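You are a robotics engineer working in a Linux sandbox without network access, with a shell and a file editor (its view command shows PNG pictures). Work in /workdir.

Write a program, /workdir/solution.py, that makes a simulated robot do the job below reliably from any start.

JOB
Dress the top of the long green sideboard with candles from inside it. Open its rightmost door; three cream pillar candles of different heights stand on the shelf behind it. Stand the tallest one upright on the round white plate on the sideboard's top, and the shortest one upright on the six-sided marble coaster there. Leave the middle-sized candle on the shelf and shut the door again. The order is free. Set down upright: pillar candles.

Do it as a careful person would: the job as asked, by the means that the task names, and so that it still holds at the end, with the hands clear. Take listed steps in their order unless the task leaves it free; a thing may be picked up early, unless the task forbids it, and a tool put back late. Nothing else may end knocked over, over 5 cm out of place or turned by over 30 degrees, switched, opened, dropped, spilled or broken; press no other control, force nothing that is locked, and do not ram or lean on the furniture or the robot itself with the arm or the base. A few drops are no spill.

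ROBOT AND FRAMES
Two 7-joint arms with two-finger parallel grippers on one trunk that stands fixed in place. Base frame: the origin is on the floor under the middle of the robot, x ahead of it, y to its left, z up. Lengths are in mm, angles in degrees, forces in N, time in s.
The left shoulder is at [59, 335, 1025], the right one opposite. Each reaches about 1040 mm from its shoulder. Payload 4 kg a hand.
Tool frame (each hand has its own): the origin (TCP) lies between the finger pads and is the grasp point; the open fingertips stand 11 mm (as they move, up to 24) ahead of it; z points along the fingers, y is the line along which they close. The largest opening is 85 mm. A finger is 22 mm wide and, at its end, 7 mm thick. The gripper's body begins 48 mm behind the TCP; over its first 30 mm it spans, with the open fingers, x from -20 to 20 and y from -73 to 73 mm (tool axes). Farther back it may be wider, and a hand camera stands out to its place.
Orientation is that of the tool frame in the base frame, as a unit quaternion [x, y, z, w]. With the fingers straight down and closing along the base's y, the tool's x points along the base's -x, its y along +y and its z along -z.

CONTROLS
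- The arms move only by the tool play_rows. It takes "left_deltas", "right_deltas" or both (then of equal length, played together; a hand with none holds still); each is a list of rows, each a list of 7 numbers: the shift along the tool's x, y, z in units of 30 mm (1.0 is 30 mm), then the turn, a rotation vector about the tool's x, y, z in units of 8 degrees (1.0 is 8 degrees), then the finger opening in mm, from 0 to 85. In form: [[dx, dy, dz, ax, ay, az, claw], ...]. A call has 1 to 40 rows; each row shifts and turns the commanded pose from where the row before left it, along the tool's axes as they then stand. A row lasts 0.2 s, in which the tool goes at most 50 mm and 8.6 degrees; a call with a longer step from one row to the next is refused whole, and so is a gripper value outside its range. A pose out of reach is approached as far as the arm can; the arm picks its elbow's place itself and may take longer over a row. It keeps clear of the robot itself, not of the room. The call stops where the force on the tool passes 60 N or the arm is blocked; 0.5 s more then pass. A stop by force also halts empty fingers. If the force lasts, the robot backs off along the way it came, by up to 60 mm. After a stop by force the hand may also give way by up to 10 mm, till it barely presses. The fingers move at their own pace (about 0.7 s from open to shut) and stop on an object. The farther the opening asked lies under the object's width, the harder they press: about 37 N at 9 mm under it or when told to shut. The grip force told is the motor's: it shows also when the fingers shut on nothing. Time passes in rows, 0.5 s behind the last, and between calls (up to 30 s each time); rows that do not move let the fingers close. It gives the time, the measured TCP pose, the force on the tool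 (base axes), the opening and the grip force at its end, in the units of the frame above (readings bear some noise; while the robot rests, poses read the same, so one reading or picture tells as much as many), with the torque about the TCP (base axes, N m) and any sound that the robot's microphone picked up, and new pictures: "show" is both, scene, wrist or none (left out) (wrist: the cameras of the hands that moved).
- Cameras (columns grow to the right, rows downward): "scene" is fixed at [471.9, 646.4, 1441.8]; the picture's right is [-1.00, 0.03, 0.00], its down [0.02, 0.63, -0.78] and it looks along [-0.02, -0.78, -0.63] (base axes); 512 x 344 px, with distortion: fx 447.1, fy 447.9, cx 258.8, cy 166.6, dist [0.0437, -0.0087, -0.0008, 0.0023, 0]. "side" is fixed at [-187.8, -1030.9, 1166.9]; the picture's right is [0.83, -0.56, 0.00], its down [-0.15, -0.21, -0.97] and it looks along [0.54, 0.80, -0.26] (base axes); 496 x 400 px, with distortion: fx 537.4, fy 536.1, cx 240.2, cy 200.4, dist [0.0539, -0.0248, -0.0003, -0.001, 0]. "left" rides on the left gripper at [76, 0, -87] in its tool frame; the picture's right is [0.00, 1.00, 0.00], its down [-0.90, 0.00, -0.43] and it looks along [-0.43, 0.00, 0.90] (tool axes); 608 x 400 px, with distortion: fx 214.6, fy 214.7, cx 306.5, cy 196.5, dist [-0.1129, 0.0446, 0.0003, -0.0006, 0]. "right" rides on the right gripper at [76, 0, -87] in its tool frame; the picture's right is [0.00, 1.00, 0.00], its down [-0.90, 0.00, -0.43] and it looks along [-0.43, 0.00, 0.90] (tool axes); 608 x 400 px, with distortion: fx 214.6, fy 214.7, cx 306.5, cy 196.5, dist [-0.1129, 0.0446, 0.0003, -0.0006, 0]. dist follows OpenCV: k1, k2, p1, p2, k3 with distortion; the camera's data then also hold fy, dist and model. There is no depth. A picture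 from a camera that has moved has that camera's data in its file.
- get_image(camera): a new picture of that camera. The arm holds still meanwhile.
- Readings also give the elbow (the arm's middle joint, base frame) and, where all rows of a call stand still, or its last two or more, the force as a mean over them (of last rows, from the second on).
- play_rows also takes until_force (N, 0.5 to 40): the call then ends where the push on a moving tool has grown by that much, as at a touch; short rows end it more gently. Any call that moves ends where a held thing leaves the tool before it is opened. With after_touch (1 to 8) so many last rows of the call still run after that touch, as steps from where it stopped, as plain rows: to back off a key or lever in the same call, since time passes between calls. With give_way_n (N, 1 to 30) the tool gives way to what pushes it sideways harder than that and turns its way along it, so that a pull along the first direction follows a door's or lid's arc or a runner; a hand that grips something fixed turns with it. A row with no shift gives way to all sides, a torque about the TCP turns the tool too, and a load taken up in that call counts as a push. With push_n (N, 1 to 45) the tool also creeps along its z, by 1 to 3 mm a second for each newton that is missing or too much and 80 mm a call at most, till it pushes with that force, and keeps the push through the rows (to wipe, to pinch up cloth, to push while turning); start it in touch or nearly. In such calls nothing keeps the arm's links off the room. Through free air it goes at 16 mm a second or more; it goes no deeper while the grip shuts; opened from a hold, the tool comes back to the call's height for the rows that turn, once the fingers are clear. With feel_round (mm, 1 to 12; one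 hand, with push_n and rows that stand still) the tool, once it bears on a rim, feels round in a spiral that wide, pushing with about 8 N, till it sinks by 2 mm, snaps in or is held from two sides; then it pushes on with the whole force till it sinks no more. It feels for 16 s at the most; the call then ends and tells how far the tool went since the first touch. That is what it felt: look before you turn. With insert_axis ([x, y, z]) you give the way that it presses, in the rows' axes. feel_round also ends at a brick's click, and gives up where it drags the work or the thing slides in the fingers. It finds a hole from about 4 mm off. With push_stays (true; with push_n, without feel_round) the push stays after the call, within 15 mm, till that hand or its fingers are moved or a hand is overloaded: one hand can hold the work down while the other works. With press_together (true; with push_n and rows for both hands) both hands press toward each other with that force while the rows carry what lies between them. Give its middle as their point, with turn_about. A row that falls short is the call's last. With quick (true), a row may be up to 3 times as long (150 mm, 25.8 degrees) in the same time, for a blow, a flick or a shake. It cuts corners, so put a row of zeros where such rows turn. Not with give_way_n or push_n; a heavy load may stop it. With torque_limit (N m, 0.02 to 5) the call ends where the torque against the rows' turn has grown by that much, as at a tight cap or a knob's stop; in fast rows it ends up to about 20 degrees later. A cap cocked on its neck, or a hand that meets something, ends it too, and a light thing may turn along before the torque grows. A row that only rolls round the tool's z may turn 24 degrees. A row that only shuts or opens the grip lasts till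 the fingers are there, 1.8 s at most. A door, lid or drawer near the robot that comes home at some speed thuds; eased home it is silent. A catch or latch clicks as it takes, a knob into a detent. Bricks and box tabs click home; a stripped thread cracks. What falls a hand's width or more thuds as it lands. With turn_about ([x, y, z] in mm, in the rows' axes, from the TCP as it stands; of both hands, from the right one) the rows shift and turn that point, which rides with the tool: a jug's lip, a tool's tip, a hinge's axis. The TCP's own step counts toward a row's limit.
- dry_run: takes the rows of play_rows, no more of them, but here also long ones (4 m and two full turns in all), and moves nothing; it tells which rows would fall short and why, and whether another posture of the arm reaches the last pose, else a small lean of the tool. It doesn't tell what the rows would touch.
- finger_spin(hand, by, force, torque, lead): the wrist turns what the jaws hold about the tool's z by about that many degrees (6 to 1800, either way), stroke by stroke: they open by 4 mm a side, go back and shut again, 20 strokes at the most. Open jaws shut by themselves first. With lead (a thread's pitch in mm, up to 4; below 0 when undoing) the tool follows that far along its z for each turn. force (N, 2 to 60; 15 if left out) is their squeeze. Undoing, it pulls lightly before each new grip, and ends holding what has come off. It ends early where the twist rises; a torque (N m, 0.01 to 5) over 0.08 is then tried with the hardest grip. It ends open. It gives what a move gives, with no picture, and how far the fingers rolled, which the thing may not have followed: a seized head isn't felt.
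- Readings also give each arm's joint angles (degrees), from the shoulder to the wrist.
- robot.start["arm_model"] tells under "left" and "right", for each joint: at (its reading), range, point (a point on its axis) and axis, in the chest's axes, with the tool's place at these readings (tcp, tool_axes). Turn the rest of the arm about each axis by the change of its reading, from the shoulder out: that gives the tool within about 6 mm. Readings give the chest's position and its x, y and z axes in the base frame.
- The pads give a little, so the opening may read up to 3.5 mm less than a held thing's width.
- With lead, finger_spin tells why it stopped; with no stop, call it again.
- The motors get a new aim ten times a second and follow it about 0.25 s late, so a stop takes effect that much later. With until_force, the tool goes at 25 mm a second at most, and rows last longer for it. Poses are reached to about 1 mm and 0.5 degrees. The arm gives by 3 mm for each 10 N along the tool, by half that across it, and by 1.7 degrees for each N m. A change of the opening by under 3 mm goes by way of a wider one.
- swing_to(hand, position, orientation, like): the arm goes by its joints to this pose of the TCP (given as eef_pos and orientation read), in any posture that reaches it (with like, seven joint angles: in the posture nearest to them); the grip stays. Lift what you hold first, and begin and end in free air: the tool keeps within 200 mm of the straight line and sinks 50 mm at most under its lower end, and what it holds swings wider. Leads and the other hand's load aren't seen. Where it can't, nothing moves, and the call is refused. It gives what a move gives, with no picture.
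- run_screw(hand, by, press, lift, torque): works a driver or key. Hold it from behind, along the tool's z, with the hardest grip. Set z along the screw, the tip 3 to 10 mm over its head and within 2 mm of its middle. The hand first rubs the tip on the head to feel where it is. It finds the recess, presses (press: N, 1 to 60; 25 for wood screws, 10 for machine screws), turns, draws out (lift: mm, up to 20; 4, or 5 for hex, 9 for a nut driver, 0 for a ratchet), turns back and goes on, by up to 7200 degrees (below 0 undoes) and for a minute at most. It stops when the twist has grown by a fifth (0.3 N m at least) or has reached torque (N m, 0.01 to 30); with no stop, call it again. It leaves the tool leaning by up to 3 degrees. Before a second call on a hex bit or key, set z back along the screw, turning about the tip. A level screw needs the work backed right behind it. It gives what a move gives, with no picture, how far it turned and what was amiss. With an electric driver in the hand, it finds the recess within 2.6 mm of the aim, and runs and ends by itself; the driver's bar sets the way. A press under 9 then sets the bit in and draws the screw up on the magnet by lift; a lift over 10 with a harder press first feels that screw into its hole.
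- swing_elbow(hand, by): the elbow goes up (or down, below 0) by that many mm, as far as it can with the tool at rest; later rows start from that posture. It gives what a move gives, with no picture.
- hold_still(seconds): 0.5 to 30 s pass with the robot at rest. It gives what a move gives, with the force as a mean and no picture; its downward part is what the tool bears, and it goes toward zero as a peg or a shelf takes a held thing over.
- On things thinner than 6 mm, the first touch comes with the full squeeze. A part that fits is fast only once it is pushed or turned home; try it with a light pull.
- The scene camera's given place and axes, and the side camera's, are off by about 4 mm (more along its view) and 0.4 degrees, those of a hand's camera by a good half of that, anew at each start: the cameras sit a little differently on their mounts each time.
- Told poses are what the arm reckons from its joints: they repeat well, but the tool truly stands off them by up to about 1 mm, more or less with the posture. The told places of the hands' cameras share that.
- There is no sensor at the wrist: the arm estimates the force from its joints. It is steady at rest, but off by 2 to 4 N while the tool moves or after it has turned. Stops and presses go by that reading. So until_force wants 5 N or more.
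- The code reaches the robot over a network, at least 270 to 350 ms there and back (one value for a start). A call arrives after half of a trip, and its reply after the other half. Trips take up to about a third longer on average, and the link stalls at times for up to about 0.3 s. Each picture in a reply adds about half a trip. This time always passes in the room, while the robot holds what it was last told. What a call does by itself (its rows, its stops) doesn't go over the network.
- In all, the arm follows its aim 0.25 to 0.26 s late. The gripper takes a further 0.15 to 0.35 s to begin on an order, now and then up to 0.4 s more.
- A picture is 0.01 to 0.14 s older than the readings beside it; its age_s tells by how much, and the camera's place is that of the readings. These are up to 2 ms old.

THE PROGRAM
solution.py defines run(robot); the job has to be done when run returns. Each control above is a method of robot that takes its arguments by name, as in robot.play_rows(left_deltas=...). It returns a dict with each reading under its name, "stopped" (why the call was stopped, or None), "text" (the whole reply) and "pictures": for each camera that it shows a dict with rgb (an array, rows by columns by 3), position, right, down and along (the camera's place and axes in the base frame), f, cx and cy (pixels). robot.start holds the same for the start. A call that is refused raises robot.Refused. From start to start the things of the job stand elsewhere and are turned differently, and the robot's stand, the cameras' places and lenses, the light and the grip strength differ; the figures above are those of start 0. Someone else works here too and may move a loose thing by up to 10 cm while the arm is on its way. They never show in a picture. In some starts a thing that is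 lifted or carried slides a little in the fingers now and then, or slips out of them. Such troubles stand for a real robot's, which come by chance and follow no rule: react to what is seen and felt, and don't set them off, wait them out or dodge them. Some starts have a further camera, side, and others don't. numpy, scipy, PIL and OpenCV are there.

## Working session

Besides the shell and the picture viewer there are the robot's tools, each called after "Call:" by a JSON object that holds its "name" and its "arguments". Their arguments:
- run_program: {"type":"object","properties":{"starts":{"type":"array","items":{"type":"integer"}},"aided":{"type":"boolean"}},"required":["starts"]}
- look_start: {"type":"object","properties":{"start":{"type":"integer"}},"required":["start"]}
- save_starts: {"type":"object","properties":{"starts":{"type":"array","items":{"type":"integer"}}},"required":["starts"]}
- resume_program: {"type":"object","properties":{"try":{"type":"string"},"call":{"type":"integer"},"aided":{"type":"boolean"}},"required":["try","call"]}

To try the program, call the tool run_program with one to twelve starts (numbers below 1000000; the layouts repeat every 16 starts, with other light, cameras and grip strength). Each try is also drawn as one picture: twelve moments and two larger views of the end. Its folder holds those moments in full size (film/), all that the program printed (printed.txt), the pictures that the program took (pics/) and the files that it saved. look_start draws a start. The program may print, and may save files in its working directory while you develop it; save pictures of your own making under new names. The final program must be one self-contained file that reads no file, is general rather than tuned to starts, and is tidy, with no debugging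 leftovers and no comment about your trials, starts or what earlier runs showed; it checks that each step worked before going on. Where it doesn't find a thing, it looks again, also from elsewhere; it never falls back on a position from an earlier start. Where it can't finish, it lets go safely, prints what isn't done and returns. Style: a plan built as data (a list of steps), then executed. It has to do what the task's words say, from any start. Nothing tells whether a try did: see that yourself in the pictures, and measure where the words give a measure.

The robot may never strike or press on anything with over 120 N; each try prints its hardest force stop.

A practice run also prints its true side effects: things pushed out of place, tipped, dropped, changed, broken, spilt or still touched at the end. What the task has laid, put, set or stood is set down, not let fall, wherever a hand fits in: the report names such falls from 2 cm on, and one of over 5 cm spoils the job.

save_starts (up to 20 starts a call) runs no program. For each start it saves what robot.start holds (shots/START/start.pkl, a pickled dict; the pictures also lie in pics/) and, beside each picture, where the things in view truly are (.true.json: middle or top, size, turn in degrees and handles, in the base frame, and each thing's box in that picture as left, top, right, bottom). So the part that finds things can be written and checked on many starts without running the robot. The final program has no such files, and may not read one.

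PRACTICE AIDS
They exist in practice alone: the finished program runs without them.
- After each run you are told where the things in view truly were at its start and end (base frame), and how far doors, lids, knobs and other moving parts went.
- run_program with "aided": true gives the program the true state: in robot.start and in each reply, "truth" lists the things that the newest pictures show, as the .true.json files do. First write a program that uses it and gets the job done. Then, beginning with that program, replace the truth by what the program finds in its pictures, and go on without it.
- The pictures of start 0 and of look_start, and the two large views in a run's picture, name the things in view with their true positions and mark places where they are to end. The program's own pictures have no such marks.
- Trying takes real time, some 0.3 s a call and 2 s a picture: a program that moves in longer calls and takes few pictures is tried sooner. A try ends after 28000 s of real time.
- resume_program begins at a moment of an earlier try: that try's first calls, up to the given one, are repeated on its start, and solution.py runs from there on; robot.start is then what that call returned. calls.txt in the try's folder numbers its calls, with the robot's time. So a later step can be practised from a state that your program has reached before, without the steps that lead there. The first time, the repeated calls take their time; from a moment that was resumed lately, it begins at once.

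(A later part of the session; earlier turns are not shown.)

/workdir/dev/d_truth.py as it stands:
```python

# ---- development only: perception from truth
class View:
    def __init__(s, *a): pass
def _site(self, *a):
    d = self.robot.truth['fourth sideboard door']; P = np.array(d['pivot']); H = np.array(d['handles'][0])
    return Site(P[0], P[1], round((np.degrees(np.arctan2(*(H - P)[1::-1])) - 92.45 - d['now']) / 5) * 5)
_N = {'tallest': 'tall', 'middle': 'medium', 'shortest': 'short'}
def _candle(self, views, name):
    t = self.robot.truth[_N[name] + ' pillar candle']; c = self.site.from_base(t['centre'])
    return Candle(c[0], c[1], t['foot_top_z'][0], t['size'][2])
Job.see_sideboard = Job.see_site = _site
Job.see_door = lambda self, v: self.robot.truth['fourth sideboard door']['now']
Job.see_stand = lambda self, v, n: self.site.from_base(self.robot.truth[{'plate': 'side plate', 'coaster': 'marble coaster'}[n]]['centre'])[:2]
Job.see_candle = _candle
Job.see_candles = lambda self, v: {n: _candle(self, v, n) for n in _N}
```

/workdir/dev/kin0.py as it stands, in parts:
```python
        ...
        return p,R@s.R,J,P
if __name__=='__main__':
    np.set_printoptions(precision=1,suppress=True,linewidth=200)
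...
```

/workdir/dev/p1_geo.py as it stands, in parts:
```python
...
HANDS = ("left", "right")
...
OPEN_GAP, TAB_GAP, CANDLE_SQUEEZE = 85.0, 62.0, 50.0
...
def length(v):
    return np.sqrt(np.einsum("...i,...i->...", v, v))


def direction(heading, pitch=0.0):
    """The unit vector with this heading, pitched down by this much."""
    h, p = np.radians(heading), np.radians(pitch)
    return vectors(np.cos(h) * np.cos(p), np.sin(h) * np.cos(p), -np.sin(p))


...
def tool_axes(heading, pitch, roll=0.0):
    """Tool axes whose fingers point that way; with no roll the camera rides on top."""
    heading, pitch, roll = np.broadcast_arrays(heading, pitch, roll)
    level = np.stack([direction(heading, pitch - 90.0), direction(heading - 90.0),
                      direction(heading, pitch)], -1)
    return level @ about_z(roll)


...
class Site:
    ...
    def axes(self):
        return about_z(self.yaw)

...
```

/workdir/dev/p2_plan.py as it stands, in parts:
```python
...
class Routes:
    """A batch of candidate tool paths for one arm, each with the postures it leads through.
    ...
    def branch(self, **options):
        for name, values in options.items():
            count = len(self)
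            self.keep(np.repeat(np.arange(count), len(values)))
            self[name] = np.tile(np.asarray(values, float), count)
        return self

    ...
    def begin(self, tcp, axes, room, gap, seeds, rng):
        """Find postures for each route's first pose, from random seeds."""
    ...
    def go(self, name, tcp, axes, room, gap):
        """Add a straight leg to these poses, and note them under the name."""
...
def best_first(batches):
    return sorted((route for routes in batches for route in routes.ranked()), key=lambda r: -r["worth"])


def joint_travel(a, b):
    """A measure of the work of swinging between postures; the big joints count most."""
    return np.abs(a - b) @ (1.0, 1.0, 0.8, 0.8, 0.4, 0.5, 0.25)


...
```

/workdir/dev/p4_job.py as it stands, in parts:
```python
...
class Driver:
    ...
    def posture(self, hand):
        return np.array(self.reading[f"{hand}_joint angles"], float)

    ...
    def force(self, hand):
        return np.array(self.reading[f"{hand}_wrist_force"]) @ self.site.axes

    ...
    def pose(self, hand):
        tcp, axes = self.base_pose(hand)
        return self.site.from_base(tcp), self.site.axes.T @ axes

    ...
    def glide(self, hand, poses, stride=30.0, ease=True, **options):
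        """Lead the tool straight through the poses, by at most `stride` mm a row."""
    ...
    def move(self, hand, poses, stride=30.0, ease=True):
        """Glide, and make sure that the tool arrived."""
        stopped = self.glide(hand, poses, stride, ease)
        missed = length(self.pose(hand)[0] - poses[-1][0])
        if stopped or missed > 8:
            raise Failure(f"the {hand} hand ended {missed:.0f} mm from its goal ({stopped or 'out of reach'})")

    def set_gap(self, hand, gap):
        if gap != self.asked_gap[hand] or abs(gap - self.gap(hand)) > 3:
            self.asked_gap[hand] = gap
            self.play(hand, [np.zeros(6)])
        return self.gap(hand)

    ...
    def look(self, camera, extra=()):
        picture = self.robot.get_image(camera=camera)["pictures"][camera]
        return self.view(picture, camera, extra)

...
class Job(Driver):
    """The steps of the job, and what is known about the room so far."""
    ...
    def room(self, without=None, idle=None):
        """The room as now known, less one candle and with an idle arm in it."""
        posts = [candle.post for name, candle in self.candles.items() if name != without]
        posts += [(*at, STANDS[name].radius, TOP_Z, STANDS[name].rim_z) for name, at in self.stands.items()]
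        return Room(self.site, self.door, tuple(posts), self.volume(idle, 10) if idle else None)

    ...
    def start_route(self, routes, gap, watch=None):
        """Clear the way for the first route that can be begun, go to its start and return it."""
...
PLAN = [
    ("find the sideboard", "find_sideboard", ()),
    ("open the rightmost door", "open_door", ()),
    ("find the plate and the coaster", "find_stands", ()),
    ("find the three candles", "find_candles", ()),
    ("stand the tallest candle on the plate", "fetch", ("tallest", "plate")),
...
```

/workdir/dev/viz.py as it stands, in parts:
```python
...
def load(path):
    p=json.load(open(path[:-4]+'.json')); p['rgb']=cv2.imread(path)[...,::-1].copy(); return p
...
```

```bash
cd /workdir/runs; for s in 0 1 5 6; do echo == $s; tail -12 006_start$s/log.txt | cut -c1-210; done; for s in 2 3 4 7; do echo == $s; grep -E "tcp|MOVED|ROUTE|REFUSED|touch|force" 006_start$s/log.txt | cut -c1-170 | sed 's/look<//; s/look //'; done
```

```text
== 0
31 t=79.5 swing<travel<start_route dq=1 r [-120.9 196.0 775.6]  F [3 1 3] gap 85.2 q [-21 62 -48 93 12 35 109]  
32 t=82.8 swing<travel<start_route dq=2 r [-272.0 432.3 610.9]  F [2 1 3] gap 85.2 q [7 86 -44 101 -9 -9 78]  
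33 t=86.1 swing<travel<start_route dq=3 r [-107.2 341.3 511.5]  F [3 1 5] gap 85.2 q [19 94 -34 93 -26 -54 43]  
34 t=89.4 swing<travel<start_route dq=1 r [-62.3 178.1 574.7]  F [2 -0 2] gap 85.2 q [29 104 -27 84 -45 -100 13]  
ROUTE right margin=12 cost=5 heading=-20 pitch=15 roll=0 under=60 rise=80 seed=1 aside=0 back=100 shift=0 swerve=0 out heading=-20 last heading=-15 lead in=0 worth=7 end [17 68 -42 113 -49 -101 29] cpu 10
35 look 6 right look<take<fetch
36 t=92.7 move<take<fetch r [93.9 176.8 554.3] e=1.2 F [2 0 4] gap 85.2 q [26 106 -22 56 -43 -76 28]  
37 look 7 right look<take<fetch
38 t=96.0 move<take<fetch r [154.8 154.6 553.8] e=1.5 F [3 0 5] gap 85.2 q [23 108 -22 44 -42 -67 34]  
39 look 8 right look<take<fetch tall -tcp[8 -83 -9] tilt0 z475
40 t=99.6 move<take<fetch r [156.1 90.5 551.1] e=20.1 F [-6 20 2] gap 79.6 q [16 106 -18 54 -37 -68 26]  
END cpu 10
== 1
28 t=74.5 swing<travel<take_post dq=1 r [-29.0 -41.8 955.9]  F [4 -0 3] gap 85.2 q [-5 25 -1 120 65 -26 157]  
29 t=78.5 swing<travel<start_route dq=1 l [-257.7 570.9 395.3]  F [0 0 1] gap 85.2 q [6 95 -8 94 97 31 38]  
30 t=82.6 swing<travel<start_route dq=1 l [-276.2 230.7 397.2]  F [-0 0 0] gap 85.2 q [18 97 -8 94 47 -28 24]  
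31 t=86.6 swing<travel<start_route dq=0 l [-62.5 175.7 574.8]  F [-1 -1 -2] gap 85.2 q [30 99 -7 94 -0 -88 7]  
ROUTE left margin=12 cost=4 heading=-30 pitch=15 roll=0 under=60 rise=80 seed=7 aside=0 back=40 shift=0 swerve=0 out heading=-30 last heading=-30 lead in=0 worth=8 end [22 61 -12 97 -1 -52 12] cpu 6
32 look 6 left look<take<fetch
33 t=90.3 move<take<fetch l [102.9 175.9 555.5] e=1.3 F [-2 -0 -1] gap 85.2 q [23 102 -2 64 7 -60 0]  
34 look 7 left look<take<fetch MOVED tall pillar candle [210 113 545]->[266 154 545] tilt0
35 t=94.6 move<take<fetch l [214.4 183.8 555.8] e=0.9 F [-2 -1 0] gap 85.2 q [19 110 0 31 17 -37 -11]  
36 look 8 left look<take<fetch tall -tcp[52 -30 -11] tilt0 z475 MOVED medium pillar candle [187 280 525]->[232 299 525] tilt0
37 t=97.3 move<take<fetch l [242.5 167.6 555.8] e=27.2 F [-0 0 -2] gap 85.2 q [20 121 5 1 25 -20 -26]  left hand out of reach, approached as far as the arm can: row 6 (row 6: joint 4 at its end (1 is at the sho
END cpu 6
== 5
27 t=75.2 swing<travel<start_route dq=8 l [-257.0 232.8 355.4]  F [-0 -0 1] gap 85.3 q [57 99 4 69 -48 -2 14]  
28 t=79.3 swing<travel<start_route dq=1 l [-62.2 169.9 575.5]  F [-1 -0 -3] gap 85.3 q [68 99 11 68 -90 -63 13]  
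ROUTE left margin=12 cost=3 heading=-30 pitch=15 roll=0 under=60 rise=80 seed=11 aside=0 back=40 shift=0 swerve=0 out heading=-30 last heading=-30 lead in=0 worth=9 end [64 61 16 98 -82 -56 20] cpu 9
29 look 6 left look<take<fetch
30 t=82.6 move<take<fetch l [76.1 170.6 555.1] e=0.8 F [-2 0 -1] gap 85.3 q [56 102 19 69 -79 -55 4]  
31 look 7 left look<take<fetch
32 t=85.9 move<take<fetch l [132.3 137.1 554.8] e=0.6 F [-1 1 -1] gap 85.3 q [50 104 22 60 -77 -51 9]  
33 look 8 left look<take<fetch MOVED tall pillar candle [184 107 545]->[233 192 545] tilt0
34 t=90.1 move<take<fetch l [233.1 192.0 555.9] e=1.1 F [-3 -0 0] gap 85.3 q [43 105 29 68 -64 -47 -8]  
35 look 9 left look<take<fetch tall -tcp[60 11 -11] tilt0 z475 MOVED medium pillar candle [187 279 525]->[226 317 525] tilt0
36 t=92.2 set_gap<take<fetch l [233.5 192.8 554.7] e=1.4 F [-1 1 -1] gap 50.4 q [43 105 29 68 -63 -47 -8]  
END cpu 9
== 6
25 t=70.0 set_gap<take_post<watch r [-467.4 -59.1 809.0] e=1.0 F [2 -1 -1] gap 85.2 q [-44 68 -55 66 34 87 130]  
26 t=75.6 swing<travel<take_post dq=1 r [-218.9 5.4 869.4]  F [0 -1 -2] gap 85.2 q [-37 74 -30 74 -54 69 142]  
27 t=80.8 swing<travel<start_route dq=3 l [-217.1 209.3 454.4]  F [1 -0 1] gap 85.2 q [63 91 21 77 -5 -9 13]  
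28 t=86.1 swing<travel<start_route dq=2 l [-62.1 196.0 574.7]  F [-0 0 1] gap 85.2 q [63 100 16 65 -89 -58 14]  
ROUTE left margin=12 cost=4 heading=-30 pitch=15 roll=0 under=60 rise=80 seed=8 aside=0 back=40 shift=0 swerve=0 out heading=-30 last heading=-30 lead in=0 worth=8 end [64 59 20 108 -75 -54 9] cpu 6
29 look 6 left look<take<fetch
30 t=89.3 move<take<fetch l [68.7 195.2 555.4] e=0.5 F [-0 0 1] gap 85.2 q [52 104 23 63 -78 -50 6]  
31 look 7 left look<take<fetch
32 t=92.8 move<take<fetch l [124.7 162.3 554.9] e=0.7 F [0 1 1] gap 85.2 q [45 106 26 52 -79 -46 14]  
33 look 8 left look<take<fetch MOVED tall pillar candle [177 133 545]->[193 63 545] tilt0
34 t=97.0 move<take<fetch l [178.0 85.4 556.4] e=27.1 F [-1 -0 1] gap 85.2 q [30 121 15 1 -93 -44 59]  left hand out of reach, approached as far as the arm can: row 12 (row 12: joint 4 at its end (1 is at the s
END cpu 6
== 2
ROUTE left margin=14 cost=2 pitch=74 roll=180 seed=21 worth=12 angle=69 end [61 52 -31 82 33 70 10] cpu 2
ROUTE right margin=12 cost=6 heading=-10 pitch=15 roll=0 under=60 rise=80 seed=0 aside=70 back=100 shift=60 swerve=0 out heading=-10 last heading=-15 lead in=0 worth=6 en
37 8 right take<fetch tall -tcp[59 -10 -9] tilt0 z475
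39 9 right take<fetch tall -tcp[1 0 -9] tilt0 z475
41 10 right take<fetch tall -tcp[0 -0 -10] tilt0 z475
43 11 right take<fetch tall -tcp[-0 0 -10] tilt0 z489
45 12 right put<fetch tall -tcp[0 -0 -9] tilt0 z489
47 13 right put<fetch tall -tcp[1 -1 -10] tilt0 z489
49 14 right put<fetch tall -tcp[0 0 -9] tilt0 z825
51 15 right put<fetch tall -tcp[0 -0 -9] tilt0 z824
52 16 left put<fetch tall -tcp[0 -0 -9] tilt0 z824
54 17 left put<fetch tall -tcp[0 -0 -10] tilt0 z824
56 18 right put<fetch tall -tcp[0 -0 -10] tilt0 z824
57 t=123.2 put<fetch r [105.9 99.7 845.5] e=7.6 F [0 0 -1] gap 69.6 q [52 67 33 96 -58 -39 -1] stopped in row 27 (right hand): the force on the tool changed by as much as
58 19 right put<fetch tall -tcp[0 0 -10] tilt0 z766
60 20 right put<fetch tall -tcp[0 0 -10] tilt0 z766
ROUTE left margin=22 cost=4 heading=30 pitch=22 roll=0 under=28 rise=47 seed=8 aside=0 back=40 shift=0 swerve=0 out heading=30 last heading=30 lead in=0 worth=18 end [31 
75 25 left take<fetch short-tcp[53 30 -9] tilt0 z475
77 26 left take<fetch short-tcp[1 0 -9] tilt0 z475
79 27 left take<fetch short-tcp[0 1 -10] tilt0 z475
81 28 left take<fetch short-tcp[0 0 -10] tilt0 z488
83 29 left put<fetch short-tcp[1 2 -10] tilt0 z488
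85 30 left put<fetch short-tcp[1 1 -10] tilt0 z489
87 31 left put<fetch short-tcp[1 1 -9] tilt0 z824
89 32 left put<fetch short-tcp[0 0 -10] tilt0 z823
90 33 right put<fetch short-tcp[0 0 -10] tilt0 z823
92 34 right put<fetch short-tcp[0 1 -10] tilt0 z823
94 35 left put<fetch short-tcp[0 1 -10] tilt0 z823
95 t=197.1 put<fetch l [210.2 471.3 815.1] e=8.2 F [0 -0 -1] gap 69.2 q [23 72 -2 64 -79 -50 48] stopped in row 27 (left hand): the force on the tool changed by as much a
96 36 left put<fetch short-tcp[1 1 -10] tilt0 z768
98 37 left put<fetch short-tcp[1 1 -10] tilt0 z768
ROUTE left margin=14 cost=3 pitch=74 roll=0 seed=24 worth=11 angle=0 end [-8 46 -34 97 -129 -37 125] cpu 13
== 3
ROUTE left margin=14 cost=2 pitch=74 roll=180 seed=28 worth=12 angle=69 end [71 54 -15 70 21 73 21] cpu 2
ROUTE right margin=12 cost=5 heading=-20 pitch=15 roll=0 under=60 rise=80 seed=17 aside=0 back=100 shift=0 swerve=0 out heading=-20 last heading=-15 lead in=0 worth=7 end
39 8 right take<fetch tall -tcp[56 -20 -10] tilt0 z475
41 9 right take<fetch tall -tcp[-0 1 -10] tilt0 z475
43 10 right take<fetch tall -tcp[-1 0 -10] tilt0 z475
45 11 right take<fetch tall -tcp[-1 -0 -11] tilt0 z488
47 12 right put<fetch tall -tcp[-0 -0 -11] tilt0 z488
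49 13 right put<fetch tall -tcp[-0 -0 -10] tilt0 z488
51 14 right put<fetch tall -tcp[-1 1 -11] tilt0 z824
53 15 right put<fetch tall -tcp[-2 0 -11] tilt0 z823
54 16 left put<fetch tall -tcp[-2 0 -11] tilt0 z823
56 17 left put<fetch tall -tcp[-1 0 -10] tilt0 z823
58 18 right put<fetch tall -tcp[-1 0 -10] tilt0 z823
59 t=135.0 put<fetch r [106.6 100.5 846.7] e=8.7 F [1 -0 -3] gap 69.7 q [12 65 -22 99 -41 -74 27] stopped in row 27 (right hand): the force on the tool changed by as much
60 19 right put<fetch tall -tcp[-1 -0 -11] tilt0 z766
62 20 right put<fetch tall -tcp[-0 -0 -11] tilt0 z766
ROUTE left margin=20 cost=4 heading=10 pitch=22 roll=0 under=28 rise=47 seed=5 aside=0 back=100 shift=0 swerve=0 out heading=10 last heading=15 lead in=0 worth=16 end [38
72 23 left take<fetch tall -tcp[54 52 -10] tilt0 z766
74 24 left take<fetch tall -tcp[54 52 -10] tilt0 z766
76 25 left take<fetch tall -tcp[54 52 -10] tilt0 z766 short-tcp[60 10 -10] tilt0 z475
78 26 left take<fetch tall -tcp[54 52 -10] tilt0 z766 short-tcp[1 -1 -10] tilt0 z475
80 27 left take<fetch tall -tcp[54 52 -10] tilt0 z766 short-tcp[1 0 -10] tilt0 z475
82 28 left take<fetch tall -tcp[54 52 -10] tilt0 z766 short-tcp[1 -0 -11] tilt0 z488
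84 29 left put<fetch tall -tcp[54 52 -10] tilt0 z766 short-tcp[1 0 -10] tilt0 z488
86 30 left put<fetch tall -tcp[54 52 -10] tilt0 z766 short-tcp[1 0 -10] tilt0 z486
88 31 left put<fetch tall -tcp[54 52 -10] tilt0 z766 short-tcp[1 0 -10] tilt0 z822
90 32 left put<fetch tall -tcp[54 52 -10] tilt0 z766 short-tcp[1 1 -10] tilt0 z822
91 33 right put<fetch tall -tcp[54 52 -10] tilt0 z766 short-tcp[1 1 -10] tilt0 z822
93 34 right put<fetch tall -tcp[54 52 -10] tilt0 z766 short-tcp[1 1 -10] tilt0 z822
95 35 left put<fetch tall -tcp[54 52 -10] tilt0 z766 short-tcp[1 1 -10] tilt0 z822
96 t=208.5 put<fetch l [115.5 279.4 815.7] e=8.7 F [0 -1 0] gap 69.2 q [32 75 -27 65 -65 -69 52] stopped in row 27 (left hand): the force on the tool changed by as much a
97 36 left put<fetch tall -tcp[54 52 -10] tilt0 z766 short-tcp[2 1 -11] tilt0 z768
99 37 left put<fetch tall -tcp[54 52 -10] tilt0 z766 short-tcp[1 1 -11] tilt0 z768
101 38 left put<fetch tall -tcp[54 52 -10] tilt0 z766
102 39 right put<fetch tall -tcp[54 52 -10] tilt0 z766
ROUTE left margin=14 cost=3 pitch=74 roll=0 seed=35 worth=11 angle=0 end [-11 56 -54 93 -111 -52 110] cpu 13
== 4
ROUTE left margin=9 cost=2 pitch=98 roll=180 seed=7 worth=7 angle=78 end [59 76 -50 24 51 80 -20] cpu 8
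ROUTE left margin=12 cost=3 heading=-10 pitch=15 roll=0 under=60 rise=80 seed=12 aside=0 back=40 shift=0 swerve=0 out heading=-10 last heading=-15 lead in=0 worth=9 end [
35 8 left take<fetch tall -tcp[58 -11 -10] tilt0 z475
37 9 left take<fetch tall -tcp[-1 -0 -11] tilt0 z475
39 10 left take<fetch tall -tcp[0 0 -11] tilt0 z475
41 11 left take<fetch tall -tcp[-0 0 -11] tilt0 z489
43 12 left put<fetch tall -tcp[-0 0 -12] tilt0 z489
45 13 left put<fetch tall -tcp[0 -0 -11] tilt0 z488
47 14 left put<fetch tall -tcp[-1 0 -15] tilt0 z819
49 15 left put<fetch tall -tcp[-1 1 -17] tilt0 z818
50 16 right put<fetch tall -tcp[-1 1 -17] tilt0 z818
52 17 right put<fetch tall -tcp[-1 1 -17] tilt0 z818
54 18 left put<fetch tall -tcp[-1 1 -17] tilt0 z818
55 t=128.5 put<fetch l [106.8 99.0 857.4] e=19.4 F [1 0 -1] gap 68.8 q [49 71 11 66 82 62 -134] stopped in row 22 (left hand): the force on the tool changed by as much as
56 19 left put<fetch tall -tcp[-1 0 -21] tilt1 z766
58 20 left put<fetch tall -tcp[-0 -0 -21] tilt0 z766
ROUTE left margin=18 cost=4 heading=0 pitch=22 roll=0 under=28 rise=47 seed=6 aside=0 back=40 shift=-60 swerve=0 out heading=0 last heading=0 lead in=0 worth=14 end [56 6
70 25 left take<fetch short-tcp[60 -1 -10] tilt0 z475
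72 26 left take<fetch short-tcp[-0 -1 -10] tilt0 z475
74 27 left take<fetch short-tcp[1 0 -10] tilt0 z475
76 28 left take<fetch short-tcp[1 -0 -10] tilt0 z489
78 29 left put<fetch short-tcp[1 0 -10] tilt0 z489
80 30 left put<fetch short-tcp[0 -1 -10] tilt0 z487
82 31 left put<fetch short-tcp[-0 -0 -24] tilt3 z808
84 32 left put<fetch short-tcp[-0 0 -23] tilt3 z809
85 33 right put<fetch short-tcp[-0 0 -23] tilt3 z808
87 34 right put<fetch short-tcp[0 0 -23] tilt3 z808
89 35 left put<fetch short-tcp[0 0 -23] tilt3 z808
90 t=196.9 put<fetch l [81.1 333.4 830.3] e=23.4 F [3 -1 2] gap 68.8 q [44 59 -5 103 -98 -74 20] stopped in row 20 (left hand): the force on the tool changed by as much a
91 36 left put<fetch short-tcp[0 -0 -23] tilt3 z768
93 37 left put<fetch short-tcp[1 0 -25] tilt0 z768
ROUTE left margin=9 cost=3 pitch=98 roll=0 seed=1 worth=6 angle=0 end [-24 44 -52 114 -142 -46 86] cpu 18
== 7
ROUTE right margin=16 cost=5 pitch=66 roll=0 seed=0 worth=11 angle=90 end [-6 58 35 70 146 -86 -2] cpu 4
ROUTE right margin=12 cost=3 heading=-10 pitch=15 roll=0 under=60 rise=80 seed=17 aside=0 back=40 shift=0 swerve=0 out heading=-10 last heading=-15 lead in=0 worth=9 end 
35 8 right take<fetch tall -tcp[60 -10 -8] tilt0 z475
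37 9 right take<fetch tall -tcp[1 1 -8] tilt0 z475
39 10 right take<fetch tall -tcp[1 1 -8] tilt0 z475
41 11 right take<fetch tall -tcp[1 2 -9] tilt0 z488
43 12 right put<fetch tall -tcp[1 1 -9] tilt0 z488
45 13 right put<fetch tall -tcp[1 1 -8] tilt0 z489
47 14 right put<fetch tall -tcp[1 2 -9] tilt0 z824
49 15 right put<fetch tall -tcp[1 1 -8] tilt0 z823
50 16 left put<fetch tall -tcp[1 1 -8] tilt0 z823
52 17 left put<fetch tall -tcp[1 1 -8] tilt0 z823
54 18 right put<fetch tall -tcp[1 1 -8] tilt0 z823
55 t=134.7 put<fetch r [122.8 91.5 844.9] e=7.0 F [0 1 -1] gap 69.2 q [24 68 -0 76 9 -39 -5] stopped in row 27 (right hand): the force on the tool changed by as much as w
56 19 right put<fetch tall -tcp[1 1 -9] tilt0 z766
58 20 right put<fetch tall -tcp[2 1 -8] tilt0 z766
ROUTE right margin=12 cost=3 heading=0 pitch=22 roll=0 under=28 rise=47 seed=15 aside=0 back=40 shift=0 swerve=0 out heading=0 last heading=0 lead in=0 worth=9 end [54 61
69 25 right take<fetch short-tcp[62 1 -8] tilt0 z475
71 26 right take<fetch short-tcp[2 0 -8] tilt0 z475
73 27 right take<fetch short-tcp[1 1 -9] tilt0 z475
75 28 right take<fetch short-tcp[2 1 -8] tilt0 z489
77 29 right put<fetch short-tcp[2 1 -9] tilt0 z489
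79 30 right put<fetch short-tcp[2 1 -7] tilt0 z490
81 31 right put<fetch short-tcp[2 2 -8] tilt0 z826
83 32 right put<fetch short-tcp[1 1 -8] tilt0 z824
84 33 left put<fetch short-tcp[1 1 -8] tilt0 z824
86 34 left put<fetch short-tcp[1 1 -8] tilt0 z824
88 35 right put<fetch short-tcp[1 1 -8] tilt0 z824
90 36 right put<fetch short-tcp[1 1 -9] tilt0 z768
92 37 right put<fetch short-tcp[1 1 -9] tilt0 z768
ROUTE right margin=16 cost=5 pitch=66 roll=180 seed=19 worth=11 angle=0 end [27 59 -52 87 -103 -46 -64] cpu 14
```

```bash
cd /workdir/dev; cat > e3.py <<'E'

def probe(self):
    tests = [("wall u50", (45, 70, 540), -45, 10, 0, (0, -80, 0)),
             ("hinge", (45, 80, 650), -45, 0, 180, (0, -90, 0)),
             ("rail u20", (5, 330, 670), 0, -20, 180, (0, 0, 70)),
             ("ceil u60", (50, 330, 670), 0, -25, 180, (0, 0, 80)),
             ("ceil u130", (115, 350, 670), 0, -20, 180, (0, 0, 80)),
             ("left u60", (50, 430, 600), 40, 10, 0, (0, 110, 0)),
             ("shelf front", (20, 330, 465), 0, 0, 0, (70, 0, 0))]
    for words, at, h, p, roll, d in tests:
        at = np.array(at, float); axes = tool_axes(h, p, roll); out = at - 130 * direction(h)
        batches = []
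        for hand in HANDS:
            r = Routes(self.arms[hand]).branch(x=[0]).begin(out[None], axes[None], self.room(), OPEN_GAP, 200, self.rng)
            if len(r):
                r["start"] = r["q"]; r["cost"] = joint_travel(r["q"], self.posture(hand)) / 50
                r.go("in", at, axes, self.room(), 0.0)
            batches.append(r)
        try: route = self.start_route(best_first(batches), OPEN_GAP)
        except Failure: print(words, "no route"); continue
        hand = route["hand"]; self.set_gap(hand, 0.0)
        self.move(hand, [(at, axes)], 20)
        st = self.glide(hand, [(at + d, axes)], 2.5, ease=False, until_force=9)
        tcp, ax = self.pose(hand)
        tips = tcp + np.array([(x, y, 24) for x in (-11, 11) for y in (-7, 7)]) @ ax.T
        n = np.array(d) / length(np.array(d, float))
        print(words, bool(st), tips[np.argmax(tips @ n)].round(1), self.force(hand).round())
        self.look(hand)
        self.move(hand, [(at, axes), (out, axes)], 20); self.set_gap(hand, OPEN_GAP)
Job.probe = probe
PLAN[4:] = [("probe", "probe", ())]
E
cat p1_geo.py p2_plan.py p4_job.py d_truth.py e3.py d_log.py > ../solution.py
```

```text
(no output)
```

Call:
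{"name": "run_program", "arguments": {"starts": [4], "aided": true}}

```text
start 4: the program ran to its end; ended at 200 s after 67 calls; force stops 0; side effects: none; picture: runs/007_start4/film.png
truly, at the start (base frame, mm): fourth sideboard door middle [580.0, 80.0, 484.0], turned to 0.0 degrees (shut 0.0, open 108.0); side plate middle [757.0, 49.0, 770.0], turned -45.0 degrees; marble coaster middle [571.0, 196.0, 764.0], turned -99.0 degrees; right lamp price tag middle [705.0, 253.0, 1151.0], turned to -0.0 degrees (shut -2.0, open 150.0); bowl price tag middle [524.0, 451.0, 862.0], turned to -0.0 degrees (shut -2.0, open 150.0); right marble lamp middle [746.0, 293.0, 1143.0], turned -45.0 degrees; right marble lamp knob middle [722.0, 269.0, 1288.0], turned to 90.0 degrees (shut 0.0, open 90.0); right lampshade middle [746.0, 293.0, 1400.0], turned -45.0 degrees
truly, at the end (base frame, mm): fourth sideboard door middle [543.0, -228.0, 484.0], turned to 78.1 degrees (shut 0.0, open 108.0); tall pillar candle middle [734.0, 141.0, 545.0], turned -72.0 degrees; side plate middle [757.0, 49.0, 770.0], turned -45.0 degrees; short pillar candle middle [614.0, 292.0, 512.0], turned -133.0 degrees; marble coaster middle [571.0, 196.0, 764.0], turned -99.0 degrees; medium pillar candle middle [686.0, 233.0, 525.0], turned -45.0 degrees; bowl price tag middle [524.0, 451.0, 862.0], turned to -0.0 degrees (shut -2.0, open 150.0); third sideboard door middle [214.0, 445.0, 484.0], turned to 0.0 degrees (shut 0.0, open 100.0)
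truly, parts that move: fourth sideboard door turns from 0 (shut) to 108 (open) degrees: 0 at the start, 0 to 78.1 on the way, 78.1 at the end; right lamp price tag turns from -2 (shut) to 150 (open) degrees: -0 at the start, -0 to -0 on the way, -0 at the end; bowl price tag turns from -2 (shut) to 150 (open) degrees: -0 at the start, -0 to -0 on the way, -0 at the end; right marble lamp knob turns from 0 (shut) to 90 (open) degrees: 90 at the start, 90 to 90 on the way, 90 at the end; third sideboard door turns from 0 (shut) to 100 (open) degrees: 0 at the start, 0 to 0 on the way, 0 at the end; painting price tag turns from -2 (shut) to 150 (open) degrees: 0 at the start, 0 to 0 on the way, 0 at the end
wall u50 True [ 56.6   7.9 546.2] [-2. -1. -2.]
hinge True [ 57.6  23.  639.1] [1. 2. 0.]
rail u20 no route
ceil u60 no route
ceil u130 True [133.4 358.  716.8] [0. 0. 0.]
left u60 True [ 62.7 518.1 607.1] [ 2. -1. -0.]
shelf front no route
```

```bash
cd /workdir; cat > dev/lk.py <<'E'
import pickle,cv2,numpy as np,sys
def loadlook(f):
    d=pickle.load(open(f,'rb')); d['pic']['rgb']=cv2.imdecode(d['pic'].pop('png'),1); return d
def tile(ims,cols,out='/tmp/m.png'):
    h=max(i.shape[0] for i in ims); w=max(i.shape[1] for i in ims)
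    M=np.zeros((h*((len(ims)+cols-1)//cols),w*cols,3),np.uint8)
    for k,i in enumerate(ims): M[k//cols*h:k//cols*h+i.shape[0],k%cols*w:k%cols*w+i.shape[1]]=i
    cv2.imwrite(out,M[...,::-1])
if __name__=='__main__':
    cols=int(sys.argv[1]); sc=float(sys.argv[2]); ims=[]
    for f in sys.argv[3:]:
        d=loadlook(f); im=cv2.resize((255*(d['pic']['rgb']/255.)**.7).astype(np.uint8),None,fx=sc,fy=sc,interpolation=cv2.INTER_AREA)
        cv2.putText(im,f.split('runs/')[-1].replace('start','').replace('look','')[:-4]+' '+d['cam'][0],(3,12),0,.4,(255,255,0)); ims.append(im)
    tile(ims,cols); print('ok',len(ims))
E
rm /tmp/m.png; python3 dev/lk.py 3 1 runs/007_start4/look0[5-9].pkl runs/006_start5/look07.pkl
```

```text
ok 6
```

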